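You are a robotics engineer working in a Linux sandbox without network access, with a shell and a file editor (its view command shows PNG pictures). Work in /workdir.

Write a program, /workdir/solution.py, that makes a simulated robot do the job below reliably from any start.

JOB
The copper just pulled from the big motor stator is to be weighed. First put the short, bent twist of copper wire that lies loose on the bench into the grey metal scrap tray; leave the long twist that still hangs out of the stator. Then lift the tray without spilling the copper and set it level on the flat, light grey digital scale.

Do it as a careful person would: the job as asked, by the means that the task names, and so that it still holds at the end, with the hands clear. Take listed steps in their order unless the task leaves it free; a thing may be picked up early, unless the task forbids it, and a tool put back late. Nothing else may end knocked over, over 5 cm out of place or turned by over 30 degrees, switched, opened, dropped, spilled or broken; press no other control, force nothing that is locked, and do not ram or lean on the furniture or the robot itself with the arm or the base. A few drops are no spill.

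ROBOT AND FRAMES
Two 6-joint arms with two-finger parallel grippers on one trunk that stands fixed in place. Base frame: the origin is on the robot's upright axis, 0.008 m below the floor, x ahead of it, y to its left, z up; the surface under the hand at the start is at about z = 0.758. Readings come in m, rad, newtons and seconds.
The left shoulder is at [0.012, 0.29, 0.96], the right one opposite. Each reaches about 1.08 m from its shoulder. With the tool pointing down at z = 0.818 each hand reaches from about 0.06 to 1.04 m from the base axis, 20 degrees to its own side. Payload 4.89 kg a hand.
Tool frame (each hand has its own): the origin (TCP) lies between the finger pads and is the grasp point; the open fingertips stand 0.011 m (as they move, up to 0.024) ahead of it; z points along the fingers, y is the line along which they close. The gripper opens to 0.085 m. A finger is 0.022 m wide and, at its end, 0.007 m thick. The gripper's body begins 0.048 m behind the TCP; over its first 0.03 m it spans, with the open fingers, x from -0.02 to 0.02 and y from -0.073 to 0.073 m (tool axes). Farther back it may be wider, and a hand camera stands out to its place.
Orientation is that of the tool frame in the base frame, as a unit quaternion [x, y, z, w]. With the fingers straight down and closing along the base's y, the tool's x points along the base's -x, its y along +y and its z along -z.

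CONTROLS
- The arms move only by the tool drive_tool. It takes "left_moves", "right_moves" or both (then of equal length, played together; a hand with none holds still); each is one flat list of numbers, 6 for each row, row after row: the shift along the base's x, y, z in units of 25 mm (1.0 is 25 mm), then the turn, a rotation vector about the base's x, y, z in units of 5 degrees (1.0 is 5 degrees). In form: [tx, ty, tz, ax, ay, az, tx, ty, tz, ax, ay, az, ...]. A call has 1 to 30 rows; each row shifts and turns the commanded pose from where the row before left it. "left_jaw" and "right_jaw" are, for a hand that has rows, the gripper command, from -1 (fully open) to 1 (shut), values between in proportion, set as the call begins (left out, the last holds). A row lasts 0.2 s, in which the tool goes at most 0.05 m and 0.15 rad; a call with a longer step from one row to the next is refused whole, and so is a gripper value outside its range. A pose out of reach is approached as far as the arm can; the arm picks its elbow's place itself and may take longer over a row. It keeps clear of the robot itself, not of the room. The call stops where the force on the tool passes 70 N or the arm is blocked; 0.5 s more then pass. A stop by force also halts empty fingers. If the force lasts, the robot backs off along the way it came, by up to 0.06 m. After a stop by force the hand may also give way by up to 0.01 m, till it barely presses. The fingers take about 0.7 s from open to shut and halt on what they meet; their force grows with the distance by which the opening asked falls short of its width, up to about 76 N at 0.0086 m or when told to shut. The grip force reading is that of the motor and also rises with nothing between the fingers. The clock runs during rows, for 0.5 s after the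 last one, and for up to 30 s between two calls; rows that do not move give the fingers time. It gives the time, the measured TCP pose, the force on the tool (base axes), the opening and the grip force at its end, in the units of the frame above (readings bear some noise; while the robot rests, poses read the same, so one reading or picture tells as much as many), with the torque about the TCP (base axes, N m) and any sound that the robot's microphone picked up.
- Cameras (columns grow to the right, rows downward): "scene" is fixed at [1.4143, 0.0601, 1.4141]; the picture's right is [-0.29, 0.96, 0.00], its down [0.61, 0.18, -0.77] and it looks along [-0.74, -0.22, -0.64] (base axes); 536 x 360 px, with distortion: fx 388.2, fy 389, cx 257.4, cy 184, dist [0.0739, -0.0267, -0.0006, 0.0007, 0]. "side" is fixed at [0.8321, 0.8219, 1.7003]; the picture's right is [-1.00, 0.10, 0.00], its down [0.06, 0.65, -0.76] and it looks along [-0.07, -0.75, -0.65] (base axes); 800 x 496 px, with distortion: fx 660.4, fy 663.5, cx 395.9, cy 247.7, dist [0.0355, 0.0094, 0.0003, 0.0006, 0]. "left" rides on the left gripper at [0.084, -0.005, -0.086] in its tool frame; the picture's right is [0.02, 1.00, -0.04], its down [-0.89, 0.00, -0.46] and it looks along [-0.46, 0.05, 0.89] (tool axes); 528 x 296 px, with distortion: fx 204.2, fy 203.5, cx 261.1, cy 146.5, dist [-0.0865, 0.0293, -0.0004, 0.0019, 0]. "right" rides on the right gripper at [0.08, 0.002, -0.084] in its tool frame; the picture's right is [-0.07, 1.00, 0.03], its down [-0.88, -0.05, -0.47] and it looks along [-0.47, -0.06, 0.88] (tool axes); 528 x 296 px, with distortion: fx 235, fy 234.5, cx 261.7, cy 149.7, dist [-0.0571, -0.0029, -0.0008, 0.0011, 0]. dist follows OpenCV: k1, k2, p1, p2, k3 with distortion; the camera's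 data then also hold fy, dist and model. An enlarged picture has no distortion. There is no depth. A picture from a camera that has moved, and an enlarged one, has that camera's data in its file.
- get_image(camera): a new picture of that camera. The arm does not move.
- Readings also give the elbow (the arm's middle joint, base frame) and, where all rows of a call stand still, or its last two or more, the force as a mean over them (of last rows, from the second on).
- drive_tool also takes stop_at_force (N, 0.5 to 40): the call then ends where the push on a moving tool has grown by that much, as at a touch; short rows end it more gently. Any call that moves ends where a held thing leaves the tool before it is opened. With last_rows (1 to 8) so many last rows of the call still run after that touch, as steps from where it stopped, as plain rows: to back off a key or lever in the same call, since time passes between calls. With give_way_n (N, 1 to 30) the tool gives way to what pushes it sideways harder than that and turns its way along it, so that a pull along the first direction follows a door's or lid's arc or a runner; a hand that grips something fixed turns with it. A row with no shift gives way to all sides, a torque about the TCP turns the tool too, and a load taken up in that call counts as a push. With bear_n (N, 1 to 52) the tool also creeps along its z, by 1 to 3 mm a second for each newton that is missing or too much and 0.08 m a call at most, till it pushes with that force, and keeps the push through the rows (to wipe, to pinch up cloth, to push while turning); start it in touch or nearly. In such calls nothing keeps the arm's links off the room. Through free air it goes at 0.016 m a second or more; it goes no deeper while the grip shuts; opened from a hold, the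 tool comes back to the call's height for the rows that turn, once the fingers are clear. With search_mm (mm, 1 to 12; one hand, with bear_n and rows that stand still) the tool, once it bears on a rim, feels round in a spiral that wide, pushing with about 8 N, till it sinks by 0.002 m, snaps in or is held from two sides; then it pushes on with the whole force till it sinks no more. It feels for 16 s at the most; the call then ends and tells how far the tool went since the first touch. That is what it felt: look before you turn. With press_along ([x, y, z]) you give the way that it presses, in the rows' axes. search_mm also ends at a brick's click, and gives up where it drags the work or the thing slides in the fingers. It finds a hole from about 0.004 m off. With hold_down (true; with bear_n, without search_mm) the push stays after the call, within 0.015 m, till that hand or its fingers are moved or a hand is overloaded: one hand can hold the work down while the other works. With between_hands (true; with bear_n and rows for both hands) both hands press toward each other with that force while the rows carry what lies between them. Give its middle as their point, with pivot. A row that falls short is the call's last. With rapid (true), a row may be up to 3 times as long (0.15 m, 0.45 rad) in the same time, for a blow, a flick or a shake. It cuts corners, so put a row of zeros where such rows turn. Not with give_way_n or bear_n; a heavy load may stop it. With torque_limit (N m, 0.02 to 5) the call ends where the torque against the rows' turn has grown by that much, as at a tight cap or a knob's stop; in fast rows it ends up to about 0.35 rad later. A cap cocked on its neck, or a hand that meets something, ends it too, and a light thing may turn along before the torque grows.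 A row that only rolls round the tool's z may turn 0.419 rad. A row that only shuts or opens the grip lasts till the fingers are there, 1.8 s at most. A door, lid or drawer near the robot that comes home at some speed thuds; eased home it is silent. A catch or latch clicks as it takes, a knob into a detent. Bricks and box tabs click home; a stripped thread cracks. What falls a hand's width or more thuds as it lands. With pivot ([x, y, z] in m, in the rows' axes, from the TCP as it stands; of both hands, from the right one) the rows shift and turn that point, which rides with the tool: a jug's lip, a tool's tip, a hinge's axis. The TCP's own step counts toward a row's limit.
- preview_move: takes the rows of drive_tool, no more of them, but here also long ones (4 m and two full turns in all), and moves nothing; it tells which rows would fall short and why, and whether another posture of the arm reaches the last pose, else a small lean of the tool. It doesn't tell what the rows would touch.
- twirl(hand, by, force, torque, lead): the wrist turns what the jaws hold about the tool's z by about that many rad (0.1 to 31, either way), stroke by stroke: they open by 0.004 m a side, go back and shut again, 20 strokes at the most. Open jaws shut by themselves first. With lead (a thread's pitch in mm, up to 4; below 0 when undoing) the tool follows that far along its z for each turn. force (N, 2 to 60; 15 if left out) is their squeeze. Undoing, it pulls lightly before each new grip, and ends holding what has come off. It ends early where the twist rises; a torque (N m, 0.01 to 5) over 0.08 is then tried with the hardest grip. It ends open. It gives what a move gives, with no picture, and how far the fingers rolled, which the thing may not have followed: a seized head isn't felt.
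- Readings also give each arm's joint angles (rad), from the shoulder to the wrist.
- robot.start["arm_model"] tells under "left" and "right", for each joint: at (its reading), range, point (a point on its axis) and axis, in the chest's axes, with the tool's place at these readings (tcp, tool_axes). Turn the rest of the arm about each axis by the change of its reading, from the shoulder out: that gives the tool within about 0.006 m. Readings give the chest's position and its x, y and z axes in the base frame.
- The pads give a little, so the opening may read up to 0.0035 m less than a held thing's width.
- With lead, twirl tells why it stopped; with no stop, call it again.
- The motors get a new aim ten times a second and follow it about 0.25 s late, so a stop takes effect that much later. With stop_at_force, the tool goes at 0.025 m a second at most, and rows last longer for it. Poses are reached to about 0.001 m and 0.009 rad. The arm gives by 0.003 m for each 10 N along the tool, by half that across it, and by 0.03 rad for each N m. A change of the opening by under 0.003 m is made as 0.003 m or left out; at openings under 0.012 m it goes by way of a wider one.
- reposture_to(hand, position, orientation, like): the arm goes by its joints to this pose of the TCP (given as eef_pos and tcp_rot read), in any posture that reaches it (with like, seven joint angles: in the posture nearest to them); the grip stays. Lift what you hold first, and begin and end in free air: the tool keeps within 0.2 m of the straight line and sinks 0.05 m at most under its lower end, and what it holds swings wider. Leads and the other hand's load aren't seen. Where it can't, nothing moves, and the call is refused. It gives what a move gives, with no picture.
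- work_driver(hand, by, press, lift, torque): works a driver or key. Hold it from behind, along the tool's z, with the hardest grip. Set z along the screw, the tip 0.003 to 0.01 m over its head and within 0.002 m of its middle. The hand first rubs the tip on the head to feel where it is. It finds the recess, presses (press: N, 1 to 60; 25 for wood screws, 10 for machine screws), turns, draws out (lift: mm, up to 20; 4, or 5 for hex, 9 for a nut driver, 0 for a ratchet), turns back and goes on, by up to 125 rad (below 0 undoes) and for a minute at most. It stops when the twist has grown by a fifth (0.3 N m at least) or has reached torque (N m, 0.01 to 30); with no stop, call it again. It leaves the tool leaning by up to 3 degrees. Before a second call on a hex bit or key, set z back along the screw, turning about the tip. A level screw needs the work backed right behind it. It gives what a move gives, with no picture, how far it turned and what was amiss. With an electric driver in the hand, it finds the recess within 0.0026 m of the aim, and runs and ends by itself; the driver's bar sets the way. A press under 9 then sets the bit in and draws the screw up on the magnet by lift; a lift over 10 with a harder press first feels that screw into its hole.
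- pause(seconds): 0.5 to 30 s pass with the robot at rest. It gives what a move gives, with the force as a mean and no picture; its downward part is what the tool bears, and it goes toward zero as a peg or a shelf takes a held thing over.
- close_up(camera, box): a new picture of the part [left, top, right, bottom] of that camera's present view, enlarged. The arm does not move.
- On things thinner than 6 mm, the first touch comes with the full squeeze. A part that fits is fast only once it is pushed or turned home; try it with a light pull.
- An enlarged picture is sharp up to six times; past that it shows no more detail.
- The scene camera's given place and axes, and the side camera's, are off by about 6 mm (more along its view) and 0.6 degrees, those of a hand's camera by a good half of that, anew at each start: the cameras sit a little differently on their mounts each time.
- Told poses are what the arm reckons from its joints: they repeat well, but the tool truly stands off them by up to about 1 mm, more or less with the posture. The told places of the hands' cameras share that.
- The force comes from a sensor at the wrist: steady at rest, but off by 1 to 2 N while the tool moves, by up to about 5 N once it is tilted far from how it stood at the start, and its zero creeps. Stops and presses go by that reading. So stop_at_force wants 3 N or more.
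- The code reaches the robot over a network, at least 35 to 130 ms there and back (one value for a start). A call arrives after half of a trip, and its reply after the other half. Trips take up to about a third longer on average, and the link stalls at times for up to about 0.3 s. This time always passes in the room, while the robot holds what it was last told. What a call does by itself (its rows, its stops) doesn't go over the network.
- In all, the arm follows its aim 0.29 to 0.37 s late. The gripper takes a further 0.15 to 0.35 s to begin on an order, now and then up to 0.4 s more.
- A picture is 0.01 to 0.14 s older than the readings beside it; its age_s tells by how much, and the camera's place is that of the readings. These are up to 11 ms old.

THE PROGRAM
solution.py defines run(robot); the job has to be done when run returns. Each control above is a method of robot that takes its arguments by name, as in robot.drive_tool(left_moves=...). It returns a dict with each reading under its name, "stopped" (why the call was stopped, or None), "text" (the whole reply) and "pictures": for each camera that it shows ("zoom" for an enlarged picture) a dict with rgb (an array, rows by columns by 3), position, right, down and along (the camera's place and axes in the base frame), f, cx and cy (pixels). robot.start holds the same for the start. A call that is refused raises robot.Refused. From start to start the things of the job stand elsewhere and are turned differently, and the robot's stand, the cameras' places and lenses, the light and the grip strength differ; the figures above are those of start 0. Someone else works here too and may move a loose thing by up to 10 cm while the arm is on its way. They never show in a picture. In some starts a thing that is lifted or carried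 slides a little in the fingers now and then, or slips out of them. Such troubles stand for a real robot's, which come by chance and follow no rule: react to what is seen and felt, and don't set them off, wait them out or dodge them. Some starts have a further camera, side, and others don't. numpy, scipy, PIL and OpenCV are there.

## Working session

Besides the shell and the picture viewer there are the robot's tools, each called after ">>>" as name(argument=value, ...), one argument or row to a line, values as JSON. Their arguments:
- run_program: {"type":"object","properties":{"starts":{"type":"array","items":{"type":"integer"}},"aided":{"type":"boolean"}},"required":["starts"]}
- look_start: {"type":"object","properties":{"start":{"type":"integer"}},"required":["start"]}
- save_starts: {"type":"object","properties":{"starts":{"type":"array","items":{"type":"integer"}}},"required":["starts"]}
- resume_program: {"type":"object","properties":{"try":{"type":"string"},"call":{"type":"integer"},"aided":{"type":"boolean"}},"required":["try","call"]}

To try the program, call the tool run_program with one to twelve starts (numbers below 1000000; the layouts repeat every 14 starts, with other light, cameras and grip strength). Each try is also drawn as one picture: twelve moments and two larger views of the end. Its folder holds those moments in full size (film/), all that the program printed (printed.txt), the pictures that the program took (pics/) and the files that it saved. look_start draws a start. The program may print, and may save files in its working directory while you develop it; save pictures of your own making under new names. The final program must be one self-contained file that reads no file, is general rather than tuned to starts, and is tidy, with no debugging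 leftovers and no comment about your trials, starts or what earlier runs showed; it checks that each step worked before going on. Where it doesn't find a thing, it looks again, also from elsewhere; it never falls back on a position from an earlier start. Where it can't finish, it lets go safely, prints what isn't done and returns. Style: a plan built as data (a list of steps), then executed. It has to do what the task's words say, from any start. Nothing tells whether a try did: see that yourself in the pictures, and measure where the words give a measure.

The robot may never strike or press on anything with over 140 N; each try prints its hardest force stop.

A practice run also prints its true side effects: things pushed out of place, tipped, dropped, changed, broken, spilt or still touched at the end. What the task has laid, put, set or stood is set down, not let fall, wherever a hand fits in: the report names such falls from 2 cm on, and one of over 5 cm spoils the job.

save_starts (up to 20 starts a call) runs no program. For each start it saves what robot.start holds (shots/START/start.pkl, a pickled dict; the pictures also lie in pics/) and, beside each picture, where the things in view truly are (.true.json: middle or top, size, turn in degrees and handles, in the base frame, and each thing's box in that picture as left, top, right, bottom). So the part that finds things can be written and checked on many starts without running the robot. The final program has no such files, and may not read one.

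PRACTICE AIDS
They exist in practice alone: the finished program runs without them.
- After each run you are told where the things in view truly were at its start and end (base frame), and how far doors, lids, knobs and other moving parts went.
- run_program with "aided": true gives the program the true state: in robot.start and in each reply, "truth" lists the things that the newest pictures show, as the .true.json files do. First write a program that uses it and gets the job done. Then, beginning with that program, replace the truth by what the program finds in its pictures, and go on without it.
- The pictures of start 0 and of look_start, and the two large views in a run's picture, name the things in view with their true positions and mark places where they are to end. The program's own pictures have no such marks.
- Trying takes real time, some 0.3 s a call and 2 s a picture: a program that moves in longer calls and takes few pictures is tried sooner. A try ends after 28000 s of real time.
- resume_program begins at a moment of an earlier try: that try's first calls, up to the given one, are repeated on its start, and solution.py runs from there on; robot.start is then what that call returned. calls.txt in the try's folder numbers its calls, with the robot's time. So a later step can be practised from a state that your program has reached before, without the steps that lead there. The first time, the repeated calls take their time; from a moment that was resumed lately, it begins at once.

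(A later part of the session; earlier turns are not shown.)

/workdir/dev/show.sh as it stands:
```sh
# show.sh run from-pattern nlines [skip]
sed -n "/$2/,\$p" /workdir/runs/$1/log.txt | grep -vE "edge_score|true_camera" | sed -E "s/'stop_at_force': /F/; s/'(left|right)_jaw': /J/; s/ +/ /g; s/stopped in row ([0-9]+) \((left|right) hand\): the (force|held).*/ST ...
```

>>> run_program(
  starts=[8088,4243],
  aided=true,
)

```text
start 8088: the program ran to its end; ended at 667 s after 439 calls; force stops 0; side effects: none; picture: runs/026_start8088/film.png
truly, at the start (base frame, m): pulled copper coil middle [0.389, 0.888, 0.752]; copper scrap tray top [0.123, 0.979, 0.746], turned -47.0 degrees; copper scrap tray middle [0.123, 0.979, 0.771], turned -47.0 degrees; scrap scale pan top [0.411, 0.62, 0.761], turned 30.0 degrees; press lever middle [0.638, 0.339, 0.922], turned to -0.0 degrees (shut 0.0, open 100.0); scrap scale tare button middle [0.511, 0.558, 0.762], slid to -0.0 (shut 0.0, open 0.002); press ram middle [0.691, 0.256, 0.845], slid to -0.0 (shut 0.0, open 0.038); scrap scale middle [0.42, 0.604, 0.752], turned 30.0 degrees; flat screwdriver middle [0.577, 0.613, 0.755], turned 106.0 degrees; 21 mm shim ring middle [0.659, 0.581, 0.745], turned -57.0 degrees; rubber sealing ring middle [0.669, 0.483, 0.746], turned -47.0 degrees; bolt and nut middle [0.648, 0.405, 0.751], turned -74.0 degrees; bolt and nut middle [0.681, 0.425, 0.751], turned -69.0 degrees; steel bar middle [0.431, 0.781, 0.749], turned 31.0 degrees; bolt and nut middle [0.715, 0.439, 0.751], turned -64.0 degrees; hex nut middle [0.747, 0.532, 0.747], turned -30.0 degrees
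truly, at the end (base frame, m): pulled copper coil middle [0.368, 0.654, 0.773]; copper scrap tray top [0.387, 0.638, 0.764], turned -120.0 degrees; copper scrap tray middle [0.387, 0.638, 0.789], turned -120.0 degrees; scrap scale pan top [0.411, 0.62, 0.761], turned 30.0 degrees; press lever middle [0.638, 0.339, 0.922], turned to -0.0 degrees (shut 0.0, open 100.0)
truly, parts that move: press lever turns from 0 (shut) to 100 (open) degrees: -0 at the start, -0 to -0 on the way, -0 at the end; scrap scale tare button slides from 0 (shut) to 2 (open) mm: -0 at the start, -0 to -0 on the way, -0 at the end; press ram slides from 0 (shut) to 38 (open) mm: -0 at the start, -0 to -0 on the way, -0 at the end
lift the tray level: the left hand did not get there (stopped in row 9 (left hand): the held thing left the tool; the commanded pose is now the measured one)
lift the tray level: the left hand did not get there (stopped in row 9 (left hand): the held thing left the tool; the commanded pose is now the measured one)
lift the tray level: the left hand did not get there (stopped in row 8 (left hand): the held thing left the tool; the commanded pose is now the measured one)
carry it over the scale: the tray is not where it should be
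find the tray: the left hand did not get there (it fell short)
lift the tray level: the left hand did not get there (stopped in row 6 (left hand): the held thing left the tool; the commanded pose is now the measured one)
lift the tray level: the tray did not come off the bench
Done: the twist is in the tray, and the tray is level on the scale.

start 4243: the program ran to its end; ended at 283 s after 195 calls; force stops 0; side effects: none; picture: runs/026_start4243/film.png
truly, at the start (base frame, m): pulled copper coil middle [0.837, -0.394, 0.763]; copper scrap tray top [0.934, -0.131, 0.757], turned -138.0 degrees; copper scrap tray middle [0.934, -0.131, 0.782], turned -138.0 degrees; scrap scale pan top [0.569, -0.419, 0.772], turned -60.0 degrees; press lever middle [0.282, -0.632, 0.933], turned to -0.0 degrees (shut 0.0, open 100.0); scrap scale tare button middle [0.506, -0.519, 0.773], slid to -0.0 (shut 0.0, open 0.002); scrap scale middle [0.553, -0.428, 0.763], turned -60.0 degrees; flat screwdriver middle [0.558, -0.577, 0.766], turned 15.0 degrees; bolt and nut middle [0.349, -0.643, 0.772], turned -15.0 degrees; rubber sealing ring middle [0.426, -0.666, 0.757], turned -138.0 degrees; 21 mm shim ring middle [0.52, -0.693, 0.756], turned -164.0 degrees; bolt and nut middle [0.382, -0.711, 0.782], turned -5.0 degrees; bolt and nut middle [0.367, -0.677, 0.762], turned -160.0 degrees; steel bar middle [0.729, -0.434, 0.76], turned -60.0 degrees; hex nut middle [0.474, -0.745, 0.758], turned 59.0 degrees; terminal block middle [0.426, -0.741, 0.768], turned 180.0 degrees
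truly, at the end (base frame, m): pulled copper coil middle [0.573, -0.366, 0.784]; copper scrap tray top [0.569, -0.385, 0.775], turned 155.0 degrees; copper scrap tray middle [0.569, -0.385, 0.8], turned 155.0 degrees; scrap scale pan top [0.569, -0.419, 0.772], turned -60.0 degrees; press lever middle [0.282, -0.632, 0.933], turned to -0.0 degrees (shut 0.0, open 100.0)
truly, parts that move: press lever turns from 0 (shut) to 100 (open) degrees: -0 at the start, -0 to -0 on the way, -0 at the end; scrap scale tare button slides from 0 (shut) to 2 (open) mm: -0 at the start, -0 to -0 on the way, -0 at the end
carry it over the scale: the tray has slipped in the fingers
Done: the twist is in the tray, and the tray is level on the scale.
```

```bash
cd /workdir/dev; for n in 8088 4243; do sh show.sh 026_start$n "STEP lift the" 19 | cut -c1-125; done
```

```text
STEP lift the tray level
 82 t154 3 {F20} [0.0249 0.9001 0.7775] lean24 w 0.0029 19.1 [0.8 0.9 -6.3] 
 83 t155 2 {F20} [0.0244 0.9001 0.7766] lean24 w 0.0055 21.0 [0.7 -0.4 -9.0] 
 84 t156 2 {F20} [0.0248 0.8997 0.7767] lean25 w 0.0092 22.0 [0.7 0.2 -8.8] 
 85 t157 2 {F20} [0.0254 0.9002 0.7772] lean27 w 0.0132 21.3 [0.1 -0.2 -10.1] 
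 86 t158 2 {F20} [0.025 0.8998 0.7782] lean30 w 0.0176 21.1 [0.5 -0.5 -10.5] 
 87 t160 2 {F20} [0.0247 0.8996 0.7787] lean33 w 0.0211 21.9 [0.1 -0.4 -10.6] 
 88 t161 2 {F20} [0.0241 0.8998 0.7793] lean36 w 0.0249 22.5 [-1.1 0.7 -12.6] 
 89 t162 2 {F20} [0.0243 0.8994 0.7813] lean40 w 0.0268 23.1 [-1.4 -1.5 -6.8] 
 90 t163 2 {F20} [0.0227 0.8984 0.7834] lean44 w 0.0288 23.1 [0.7 -0.7 -5.1] 
 91 t164 2 {F20} [0.0216 0.8974 0.7847] lean48 w 0.0304 22.8 [-1.3 -2.6 -4.9] 
 92 t165 2 {F20} [0.0208 0.8963 0.7861] lean53 w 0.0319 22.9 [-2.4 -3.7 -4.6] 
 93 t167 4 {F20} [0.0221 0.8973 0.7938] lean46 w 0.022 22.9 [-2.3 -3.2 -4.2] 
 fit_thing [0.1275 0.9812 0.7437] y132.6 t0.0 s0.70 ERR [-1. 0. 0.] tt 0 low 0.743
 find_box [0.4178 0.6064 0.7437] y120.0 t0.0 s0.97 ; [0.3378 0.7264 0.7437] y128.0 t0.0 g1.000 s0.12 
 97 t170 9 {F20} [0.0182 0.8968 0.8297] lean47 w 0.0 18.5 [-1.2 -0.7 -1.4] STOP9 held
SETBACK lift the tray level the hand did not get there (STOP9 held
 98 pause [-0.7 -0.6 -1.2] [0.08 -0.16 0.07] 0.0 18.7
 99 t174 7 {} [0.0186 0.8963 0.9037] lean47 w 0.0 18.6 [0.1 0.3 -0.7] 
STEP lift the tray level
 81 t137 3 {F20} [0.8507 -0.0392 0.7862] lean0 w 0.0028 23.9 [-1.0 0.1 -6.6] 
 82 t138 2 {F20} [0.8504 -0.0386 0.7852] lean3 w 0.0048 26.4 [-0.6 -0.4 -10.1] 
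 83 t140 2 {F20} [0.8501 -0.0384 0.7853] lean8 w 0.008 27.2 [-4.2 1.4 -9.9] 
 84 t141 2 {F20} [0.8498 -0.0381 0.7857] lean13 w 0.0124 24.9 [-4.2 1.5 -10.6] 
 85 t142 2 {F20} [0.8495 -0.0381 0.7858] lean18 w 0.0164 23.0 [-3.7 1.8 -10.6] 
 86 t143 2 {F20} [0.8492 -0.0376 0.7871] lean22 w 0.0204 23.9 [-5.8 2.2 -10.5] 
 87 t144 2 {F20} [0.8493 -0.0379 0.7879] lean27 w 0.0232 24.3 [-2.1 1.1 -12.0] 
 88 t146 2 {F20} [0.8493 -0.0372 0.7888] lean32 w 0.0264 24.8 [-0.2 0.8 -11.7] 
 89 t147 2 {F20} [0.849 -0.0371 0.7891] lean37 w 0.0276 25.5 [0.4 1.0 -11.9] 
 90 t149 3 {F20} [0.8484 -0.0361 0.8011] lean36 w 0.0276 25.5 [0.0 1.2 -11.5] 
 fit_thing [ 0.935 -0.1332 0.7786] y41.3 t3.5 s0.68 ERR [ 1. -1. 1.] tt 4 low 0.769
 find_box [ 0.5519 -0.4307 0.7548] y28.0 t0.0 s0.91 ; [ 0.7239 -0.3027 0.7548] y136.0 t0.0 g1.000 s0.06 
 94 t152 5 {F20} [0.8492 -0.0362 0.825] lean32 w 0.0272 24.3 [-0.3 0.6 -11.7] 
 fit_thing [ 0.9345 -0.132 0.7953] y41.3 t0.5 s0.72 ERR [ 0. -1. 1.] tt 0 low 0.794
 find_box [ 0.5519 -0.4267 0.7548] y28.0 t0.0 s0.93 ; [ 0.3159 -0.4467 0.7548] y4.0 t0.0 g1.000 s0.03 
 98 pause [0.0 0.8 -12.3] [0.95 0.96 -0.02] 0.0272 25.3
STEP carry it over the scale
 99 t157 6 {F6} [0.8085 -0.0521 0.8258] lean32 w 0.0276 25.4 [0.7 1.2 -11.5] 
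```

```bash
cd /workdir; ls; ls dev; wc -l dev/p*.py; cat dev/mk.sh; cat dev/p4_job.py
```

```text
dev
pics
runs
shots
solution.py
start0
a.png
b.png
bak1
bak2
bak3
common.py
data.pkl
e1.py
exp_base.py
fake.py
final.py
lib0.py
log.txt
m1.py
mk.sh
mkf.sh
moved.py
p0_head.py
p1_vision.py
p2_arm.py
p3_plan.py
p4_aided.py
p4_job.py
p5_dev.py
p6_fault.py
pc2.py
pc3.py
pc4.py
plancheck.py
right.png
scene.png
show.sh
side.png
sol_plan.py
stats.py
sub.py
t.py
v1.py
v10.py
v11.py
v12.py
v13.py
v14.py
v2.py
v3.py
v4.py
v5.py
v6.py
v7.py
v8.py
v9.py
vcommon.py
  206 dev/p0_head.py
  311 dev/p1_vision.py
  166 dev/p2_arm.py
  281 dev/p3_plan.py
  111 dev/p4_aided.py
  486 dev/p4_job.py
   64 dev/p5_dev.py
   30 dev/p6_fault.py
   22 dev/pc2.py
   20 dev/pc3.py
   23 dev/pc4.py
   33 dev/plancheck.py
 1753 total
cd /workdir/dev; cat p0_head.py p1_vision.py p2_arm.py p3_plan.py p4_job.py > final.py
if [ "$1" = final ]; then cp final.py ../solution.py; else cat final.py p5_dev.py > ../solution.py; fi
cd ..; python3 -c "import solution"
# ---------------------------------------------------------------- the job

ASIDES = np.array([(0, 0, 0), (0.4, 0.3, 0), (-0.4, 0.3, 0), (0, -0.5, 0)])   # for further looks


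def require(condition, complaint):
    if not condition:
        raise Setback(complaint)


class Job:
    """What is known so far, and the steps that PLAN names. Each step checks its own outcome."""

    def __init__(self, robot):
        self.robot = robot
        self.arms = {side: Arm(robot, side) for side in ("left", "right")}
        self.lenses = {name: self.view(shot) for name, shot in robot.start["pictures"].items()}
        scene = self.lenses["scene"].camera
        self.middle = scene.backed((scene.p[2] - BENCH_GUESS) / scene.R[2, 2]).p    # of the work
        self.bench = BENCH_GUESS
        self.arm = min(self.arms.values(), key=lambda arm: norm(arm.base - self.middle))
        self.tray = self.scale = self.stator = self.twist = None
        self.lane = None                    # a frame at the scale, its x leading on from the tray
        self.clutter = None                 # points of what lies round the scale
        self.crossing = None                # where a fallen twist lies across the tray's rim
        self.held = None                    # points of the twist as last taken, in the tool frame
        self.missed = []                    # points of the twist's line where it was tried
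        self.watchers = {}                  # the true poses of the cameras that stand still
        self.tray_loaded = self.tray_moved = self.tray_placed = False
        self.rest = None                    # the hand's height with what it holds on the bench
        self.hold = self.route = None       # the hand in the tray's frame, and the tray's way
        self.bank = MOST_BANK               # how far the hand has to lean to hold the tray level
        self.empty = self.weight = 0.0      # the load read with an empty hand, and the tray's

    # ------------------------------------------------------------ looking

    def view(self, picture):
        balls = [arm.balls(arm.pose, arm.opening) for arm in self.arms.values()]
        return View(picture, *map(np.concatenate, zip(*balls)))

    def picture(self, name, points=None):
        """A new view from this camera, enlarged on these points if any are given."""
        lens = self.lenses[name]
        size = np.array(lens.tones.shape[1::-1])
        low, span = np.zeros(2), size
        if points is not None:
            if name in self.arms:
                lens.camera = self.arms[name].pose @ self.arms[name].camera
            pixels = np.clip(lens.pixels(points).reshape(-1, 2), 0, size)
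            span = size * np.clip(np.max(1.35 * np.ptp(pixels, 0) / size), 0.2, 1)
            low = np.clip((pixels.min(0) + pixels.max(0) - span) / 2, 0, size - span)
        reply = self.robot.close_up(camera=name, box=np.r_[low, low + span].astype(int).tolist())
        view = self.view(reply["pictures"]["zoom"])
        if name in self.arms:
            view.camera = view.camera.shifted(view.camera.R[:, :2] @ self.arms[name].camera_error)
        return view

    def go(self, arm, goals):
        """Take a hand through free air to the first of these poses that it can get to."""
        way = next(filter(None, (safe_swing(arm, goal, self.stator) for goal in goals)), None)
        require(way is not None, f"the {arm.side} hand has no free way")
        arm.follow(way)

    def look(self, target, distance, towards=UP, lowest=None, roll=None):
        """A view of the target from the working hand, which stays at least this high."""
        arm, lowest = self.arm, lowest or self.bench + 0.27
        self.go(arm, viewpoints(arm, target, distance, towards, lowest, self.stator, roll))
        if arm.opening < JAW_OPEN - 0.005:
            arm.set_jaws(JAW_OPEN)
        return self.picture(arm.side)

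    def looks(self, target, distance, towards=UP, lowest=None):
        """Yields a view of the target and then, if more are asked for, views from elsewhere."""
        for aside in ASIDES:
            yield self.look(target, distance * (1 + norm(aside) / 2), unit(towards) + aside, lowest)

    def on_bench(self, point):
        return np.r_[point[:2], self.bench]

    def work_with(self, arm):
        """Make this the working arm, and send the other to its lookout."""
        if arm is not self.arm:
            self.withdraw()
            self.arm = arm
            self.watchers.pop(arm.side, None)

    def post_watchers(self):
        """Find the true poses of the other cameras, by the tray and the scale as measured."""
        pieces = np.concatenate([self.tray.at(TRAY_EDGES), self.scale.at(SCALE_EDGES)])
        for name in self.lenses:
            if name != self.arm.side and not (self.tray_moved and name in self.watchers):
                camera = true_camera(self.picture(name, pieces), pieces)
                if camera is not None:
                    self.watchers[name] = camera
        require(self.watchers, "no other camera sees the tray and the scale where they were")

    def watch(self, points):
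        """Views of these points from the watching cameras."""
        views = [self.picture(name, points) for name in self.watchers]
        for view, camera in zip(views, self.watchers.values()):
            view.camera = camera
        return views

    # ------------------------------------------------------------ the hands

    def raise_hands(self):
        for arm in self.arms.values():
            arm.drive(straight([arm.aim, arm.aim.shifted((HIGH - arm.aim.p[2]) * UP)], 0.045))
            arm.aim = arm.pose
        for arm in self.arms.values():
            self.go(arm, lookouts(arm, self.middle))

    def withdraw(self):
        self.go(self.arm, lookouts(self.arm, self.middle))

    def let_go(self):
        """Open the fingers a little and raise the hand over the things, clear of the stator."""
        arm = self.arm
        if arm.holding:
            arm.set_jaws(arm.opening + 0.02)
        rise = self.bench + 0.16 - arm.aim.p[2]
        if rise > 0.03:
            away = self.stator.pose.R[:, 0]
            ways = [straight([arm.aim, arm.aim.shifted(0.05 * UP + low * away),
                              arm.aim.shifted(rise * UP + high * away)], 0.012)
                    for low, high in ((0, 0), (0, 0.04), (0.015, 0.07))]
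            squeeze = [np.maximum(0.03 - stator_gap(arm, way, arm.opening, self.stator), 0).mean()
                       for way in ways]
            arm.drive(ways[np.argmin(squeeze)])

    def put_down(self):
        """Lower whatever is held till the hand is rid of its weight, and let go."""
        arm = self.arm
        weight = arm.load() - self.empty
        arm.aim = arm.pose
        if arm.holding:
            lowest = arm.aim.shifted(min(self.rest - 0.005 - arm.aim.p[2], 0) * UP)
            arm.feel(lowest, np.clip(weight + 1, 4, 15), 0.003)
        self.let_go()

    # ------------------------------------------------------------ finding things

    def survey(self):
        views = [self.picture(name) for name in self.lenses if name != self.arm.side]
        towards = UP + 0.5 * unit(self.arm.base - self.middle)
        for view in self.looks(self.middle, 0.65, towards, HIGH):
            views.append(view)
            tray = find_box(views, TRAY_SIZE, self.middle, 0.6)[0]
            scale = max(find_box(views, SCALE_SIZE, self.middle, 0.6), key=lambda found:
                        found.score - (footprint_distance(tray, TRAY_SIZE, found.pose.p)[0] < 0))
            if min(tray.score, scale.score) > 0.45:
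                self.tray, self.scale, self.clutter = tray, scale, None
                if not self.tray_moved:
                    self.middle = (tray.pose.p + scale.pose.p) / 2
                    self.lane = Pose(scale.pose.p, frame(UP, scale.pose.p - tray.pose.p))
                return
        raise Setback("the tray and the scale are not both to be seen")

    def locate_stator(self):
        towards = UP + unit(self.arm.base - self.middle)
        for view in self.looks(self.middle + 0.1 * UP, 0.6, towards, HIGH):
            stator = find_stator([view], self.middle, 0.5, np.radians(np.arange(0, 360, 10)))
            sides = 1.2 * UP + heading(stator.pose.yaw + np.array([-0.6, 0.6]))
            views = [view] + [self.look(stator.pose.p + 0.14 * UP, 0.58, side, HIGH)
                              for side in sides]
            for reach, swing in ((0.15, 0.8), (0.03, 0.15)):
                yaws = stator.pose.yaw + np.linspace(-swing, swing, 21)
                stator = find_stator(views, stator.pose.p, reach, yaws)
            if stator.score > 0.1:
                self.stator = stator
                return
        raise Setback("the stator's open end is not to be seen")

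    def spot_twist(self, view, near, reach):
        """Look for the short twist. Outside the tray, where the long one lies too, only a close
        match counts."""
        twist = find_twist(view, near, reach)
        inside = footprint_distance(self.tray, TRAY_SIZE, twist.at(TWIST_LINE)) < -0.003
        found = twist.score > (0.5 if inside.mean() > 0.3 else 0.7)
        self.twist = twist if found else None
        self.tray_loaded = found and inside.all()

    def twist_is_in(self):
        return self.tray_loaded

    def twist_is_at_tray(self):
        return self.tray_loaded or self.crossing is not None

    def tray_is_placed(self):
        return self.tray_placed

    def locate_twist(self):
        near = self.on_bench((self.stator.pose.p + self.middle) / 2)
        for view in self.looks(near, 0.42, UP + 0.45 * self.stator.pose.R[:, 0]):
            self.spot_twist(view, near, 0.4)
            if self.twist:
                return
        raise Setback("the loose twist is not to be seen")

    def true_hand_camera(self):
        """See the tray with the hand rolled either way: its camera's error turns with the hand."""
        near = self.on_bench(self.tray.pose.p)
        views = [self.look(near, 0.45, roll=roll) for roll in (-1.5, 1.5)]
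        a, b = (fit_on_bench(view, find_box([view], TRAY_SIZE, near, 0.15)[0], TRAY_RIM)
                for view in views)
        swing = (views[0].camera.R - views[1].camera.R)[:2, :2]
        error = np.linalg.pinv(swing) @ (b.pose.p - a.pose.p)[:2]
        if min(a.score, b.score) > 0.7 and norm(error) < 0.015:
            self.arm.camera_error += error

    def measure_tray(self):
        """Find the tray from above and, once the twist has been taken, whether it is in there."""
        near = self.on_bench(self.tray.pose.p)
        for view in self.looks(near, 0.45):
            if self.tray_moved:
                views = [view] + self.watch(self.tray.at(1.3 * TRAY_EDGES))
                tray = find_moved_tray(views, self.tray, near)
            else:
                tray = fit_on_bench(view, find_box([view], TRAY_SIZE, near, 0.15)[0], TRAY_RIM)
            if tray.score > (0.45 if self.tray_moved else 0.7):
                self.tray = tray
                if self.held is not None:
                    self.spot_twist(view, tray.pose.p + TRAY_FLOOR * UP, 0.12)
                    self.crossing = None if self.tray_loaded else rim_crossing(view, tray)
                    self.tray_placed = self.tray_loaded and stands_on_pan(tray, self.scale)
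                return
        raise Setback("the tray is not to be seen")

    def measure_scale(self):
        """Find the scale from above, and what lies round it. The tray may cover some of it."""
        near = self.on_bench(self.scale.pose.p)
        for view in self.looks(near, 0.42):
            view = view.behind(self.tray.at(TRAY_EDGES))
            for found in find_box([view], SCALE_SIZE, near, 0.15):
                scale = facing_right(view, fit_on_bench(view, found, SCALE_EDGES))
                if found.score > 0.5 and scale.score > 0.7 and button_darkness(view, scale) > 0.1:
                    self.scale, self.clutter = scale, find_clutter(view, scale)
                    return
            covered = footprint_distance(self.tray, TRAY_SIZE, near)[0] < 0.06
            if covered and self.clutter is not None:
                return
        raise Setback("the scale is not to be seen")

    # ------------------------------------------------------------ the twist

    def hover_over_twist(self):
        """Bring a hand over the twist till a close look confirms its place; returns the grip."""
        for _ in range(3):
            grips = [grip for arm in self.arms.values()
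                     for grip in twist_grips(arm, self.twist, self.tray, self.stator, self.missed)]
            require(grips, "no hand can get at the twist")
            _, arm, point, grip = min(grips, key=lambda grip: grip[0] + (grip[1] is not self.arm))
            self.work_with(arm)
            self.go(arm, [grip.backed(HOVER)])
            arm.set_jaws(TWIST_OPENING)
            twist = find_twist(self.picture(arm.side), self.twist.pose.p, 0.05)
            moved = norm(twist.at(TWIST_LINE) - self.twist.at(TWIST_LINE)).max()
            require(twist.score > 0.45 and moved < 0.04, "the twist is no longer under the hand")
            change, self.twist = twist.pose @ self.twist.pose.inverse(), twist
            if moved < 0.012:
                self.missed.append(point)
                return change @ grip
        raise Setback("the twist does not stay where it was seen")

    def check_twist_held(self):
        require(self.arm.holding and 0.011 < self.arm.opening < 0.028,
                "the twist is not between the fingers")

    def straddle_on_bench(self):
        """Put the fingers down on either side of the twist; this tells the bench's height."""
        grip = self.hover_over_twist()
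        arm = self.arm
        arm.settle(grip.backed(0.04))
        require(arm.feel(grip.backed(-0.02), 4), "the fingers did not meet the bench")
        early = arm.pose.p[2] - grip.p[2]
        require(early < 0.016, "the fingers met something above the bench")
        if self.rest is None or early < 0:
            self.bench += early
        arm.move(arm.pose.shifted(0.0025 * UP))
        self.held, self.rest = arm.aim.to_local(self.twist.at(TWIST_LINE)), arm.aim.p[2]

    def straddle_on_rim(self):
        """Put the fingers on either side of a twist that has fallen across the tray's rim."""
        grips = [grip for arm in self.arms.values()
                 for grip in rim_grips(arm, self.crossing, self.tray, self.stator)]
        require(grips, "no hand can get at the twist")
        _, arm, grip = min(grips, key=lambda grip: grip[0])
        self.work_with(arm)
        self.go(arm, [grip.backed(HOVER)])
        arm.set_jaws(RIM_OPENING)
        arm.feel(grip, 4, 0.004)
        self.held = np.linspace((-0.09, 0, 0.012), (0.09, 0, 0.012), 19)
        self.rest = grip.p[2] - TRAY_SIZE[2]

    def grip_twist(self):
        if self.crossing is None:
            self.straddle_on_bench()
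        else:
            self.straddle_on_rim()
        arm = self.arm
        self.empty = arm.load()
        arm.set_jaws(0.0135)
        if arm.read("grasp_force") < 22:
            arm.set_jaws(0)
        self.check_twist_held()

    def carry_twist(self):
        arm = self.arm
        arm.move(*twist_lift(arm, self.held, self.tray, self.stator), step=0.012)
        self.check_twist_held()
        for _ in range(3):
            way = twist_berth(arm, self.held, self.tray, self.stator)
            require(way is not None, "the hand has no way to the tray")
            arm.follow(way)
            self.check_twist_held()
            views = [self.picture(name) for name in self.lenses]
            tray = find_box(views, TRAY_SIZE, self.on_bench(self.tray.pose.p), 0.15)[0]
            if tray.score < 0.4 or norm(tray.pose.p - self.tray.pose.p) < 0.03:
                return
            self.tray = tray
        raise Setback("the tray does not stay where it was seen")

    def lay_twist(self):
        self.arm.move(self.arm.aim.shifted(-0.05 * UP), step=0.015)
        self.check_twist_held()
        self.put_down()

    def check_twist_in_tray(self):
        self.measure_tray()
        require(self.tray_loaded, "the twist is not in the tray")

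    # ------------------------------------------------------------ the tray

    def grip_tray(self):
        require(self.tray_loaded, "the twist is not in the tray")
        berths = tray_berths(self.tray, self.scale, self.stator, self.clutter)
        carries = itertools.chain.from_iterable(
            tray_carries(self.arms.values(), self.tray, self.twist.at(TWIST_LINE), berths,
                         self.bench + CARRY, self.stator, self.lane, bank)
            for bank in (self.bank, 0.1))
        arm, self.hold, self.route = next(carries, (None,) * 3)
        require(arm, "no hand can carry the tray to the scale")
        self.work_with(arm)
        self.post_watchers()
        grip = self.tray.pose @ self.hold
        self.go(arm, [grip.backed(WALL_HOVER)])
        arm.set_jaws(WALL_OPENING)
        seen = self.see_tray(self.tray)
        require(seen.score > 0.5 and norm(seen.pose.p - self.tray.pose.p) < 0.012,
                "the tray is no longer where it was seen")
        arm.settle(grip.backed(0.065))
        require(not arm.feel(grip.backed(0.035), 6, 0.005), "the fingers met the tray's rim")
        arm.set_jaws(0.02)
        require(arm.feel(grip.backed(-0.018), 4), "the finger did not meet the tray's floor")
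        early = arm.pose.p[2] - grip.p[2]
        require(early < 0.024, "the fingers do not get down the tray's wall")
        arm.move(arm.pose.shifted(0.001 * UP))
        self.empty, self.rest = arm.load(), arm.aim.p[2] + self.bench - self.tray.pose.p[2]
        self.tray_moved = True
        arm.set_jaws(0)
        arm.load()
        require(arm.holding and arm.opening < 0.008, "the tray's wall is not between the fingers")
        if early < 0.008:
            self.tray.pose = self.tray.pose.shifted(early * UP)
        self.hold = self.tray.pose.inverse() @ arm.aim

    def see_tray(self, expected):
        """The tray as the watching cameras see it, which has to be near where it is expected."""
        views = self.watch(np.concatenate([expected.at(TRAY_EDGES), self.scale.at(SCALE_EDGES)]))
        tray = fit_thing(views, expected, TRAY_EDGES, rise=0.007, tilt=0.03, shift=0.002,
                         about=self.arm.pose.p)
        require(tray.score > 0.36, "the tray is not where it should be")
        views = [view.behind(tray.at(TRAY_EDGES)) for view in views]
        scale = find_box(views, SCALE_SIZE, self.scale.pose.p, 0.12)[0]
        require(scale.score < 0.6 or norm(scale.pose.p - self.scale.pose.p) < 0.015,
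                "the scale has moved")
        return tray

    def follow_tray(self):
        """See how the tray sits in the hand now, so that the next move holds it level."""
        self.tray.pose = self.arm.aim @ self.hold.inverse()
        self.tray = self.see_tray(self.tray)
        self.hold = self.tray.pose.inverse() @ self.arm.aim

    def tray_is_aloft(self):
        return self.tray.at(TRAY_EDGES)[..., 2].min() > self.bench + 0.008

    def lift_tray(self):
        """Lean the hand outward till the jaws no longer give way to the tray, then raise it."""
        arm, grip, shut = self.arm, self.hold, self.arm.opening
        low = self.tray.pose.shifted(0.006 * UP)
        arm.ease(low @ grip, 0.003)
        for bank in np.radians(np.arange(5, 51, 5)):
            before = arm.opening
            arm.ease(low @ banked(grip, bank))
            if arm.opening - before < 0.0012:
                break
        self.hold = banked(grip, min(bank, 0.03 + 1.04 * (arm.opening - shut) / PRY))
        arm.ease(low.shifted(0.01 * UP) @ self.hold, 0.004)
        self.follow_tray()
        arm.ease(self.route[0] @ self.hold)
        self.follow_tray()
        self.weight = arm.load() - self.empty
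        require(self.weight > 5 and self.tray_is_aloft(), "the tray did not come off the bench")
        self.bank = bank

    def carry_along(self, stretch):
        """Carry the tray through these poses; returns whether it got there without a bump."""
        arm, before = self.arm, self.arm.opening
        bumped = arm.drive(straight([arm.aim, *(stretch @ self.hold)], 0.01, 0.06), stop_at_force=6)
        require(arm.load() - self.empty > 0.75 * self.weight, "the hand does not bear the tray")
        self.follow_tray()
        require(self.tray_is_aloft() and abs(arm.opening - before) < 0.005,
                "the tray has slipped in the fingers")
        return not bumped

    def carry_tray(self):
        for first in range(0, len(self.route.p) - 1, 2):
            require(any(self.carry_along(self.route[first + 1:first + 3]) for _ in range(2)),
                    "the tray catches on something")

    def set_tray_down(self):
        arm = self.arm
        arm.ease(self.route[-1] @ self.hold)
        on_pan = arm.aim.shifted((SCALE_SIZE[2] - CARRY) * UP)
        require(arm.feel(on_pan.shifted(-0.014 * UP), 0.6 * self.weight, 0.0015),
                "the tray did not meet the scale")
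        self.tray.pose = self.route[-1]
        self.let_go()

    def check_tray_on_scale(self):
        self.check_twist_in_tray()
        require(self.tray_placed, "the tray is not level on the pan and clear of the tare button")


@dataclass
class Step:
    name: str
    action: Callable
    again_from: str = ""                # the step to go back to after a setback, if not this one
    needless: Callable = None           # tells whether the step can be left out
    tries: int = 4


PLAN = [
    Step("raise the hands", Job.raise_hands),
    Step("survey the bench", Job.survey, tries=2),
    Step("find the stator", Job.locate_stator, tries=2),
    Step("find the tray", Job.measure_tray, "survey the bench"),
    Step("find the loose twist", Job.locate_twist, "find the tray", Job.twist_is_at_tray, tries=2),
    Step("grip the twist", Job.grip_twist, "find the tray", Job.twist_is_in, tries=7),
    Step("bring it over the tray", Job.carry_twist, "find the tray", Job.twist_is_in, tries=7),
    Step("lay it in the tray", Job.lay_twist, "find the tray", Job.twist_is_in),
    Step("true the hand's camera", Job.true_hand_camera, "find the tray", Job.twist_is_in),
    Step("see the twist in the tray", Job.check_twist_in_tray, "find the tray", Job.twist_is_in),
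    Step("find the scale", Job.measure_scale, "survey the bench", tries=2),
    Step("grip the tray's wall", Job.grip_tray, "find the tray", Job.tray_is_placed, tries=6),
    Step("lift the tray level", Job.lift_tray, "find the tray", Job.tray_is_placed, tries=8),
    Step("carry it over the scale", Job.carry_tray, "find the tray", Job.tray_is_placed, tries=8),
    Step("set it down", Job.set_tray_down, "find the tray", Job.tray_is_placed),
    Step("see it level on the scale", Job.check_tray_on_scale, "find the tray", tries=3),
    Step("take the hand away", Job.withdraw, tries=2),
]


def run(robot):
    job = Job(robot)
    names = [step.name for step in PLAN]
    setbacks = collections.Counter()
    number = 0
    while number < len(PLAN):
        step = PLAN[number]
        try:
            if not (step.needless and step.needless(job)):
                step.action(job)
            number += 1
        except (Setback, robot.Refused) as trouble:
            print(f"{step.name}: {trouble}")
            with contextlib.suppress(robot.Refused):
                job.put_down()
            setbacks[step.name] += 1
            if setbacks[step.name] >= step.tries:
                print("Not done:", "; ".join(names[number:]))
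                return
            number = names.index(step.again_from or step.name)
    print("Done: the twist is in the tray, and the tray is level on the scale.")
```

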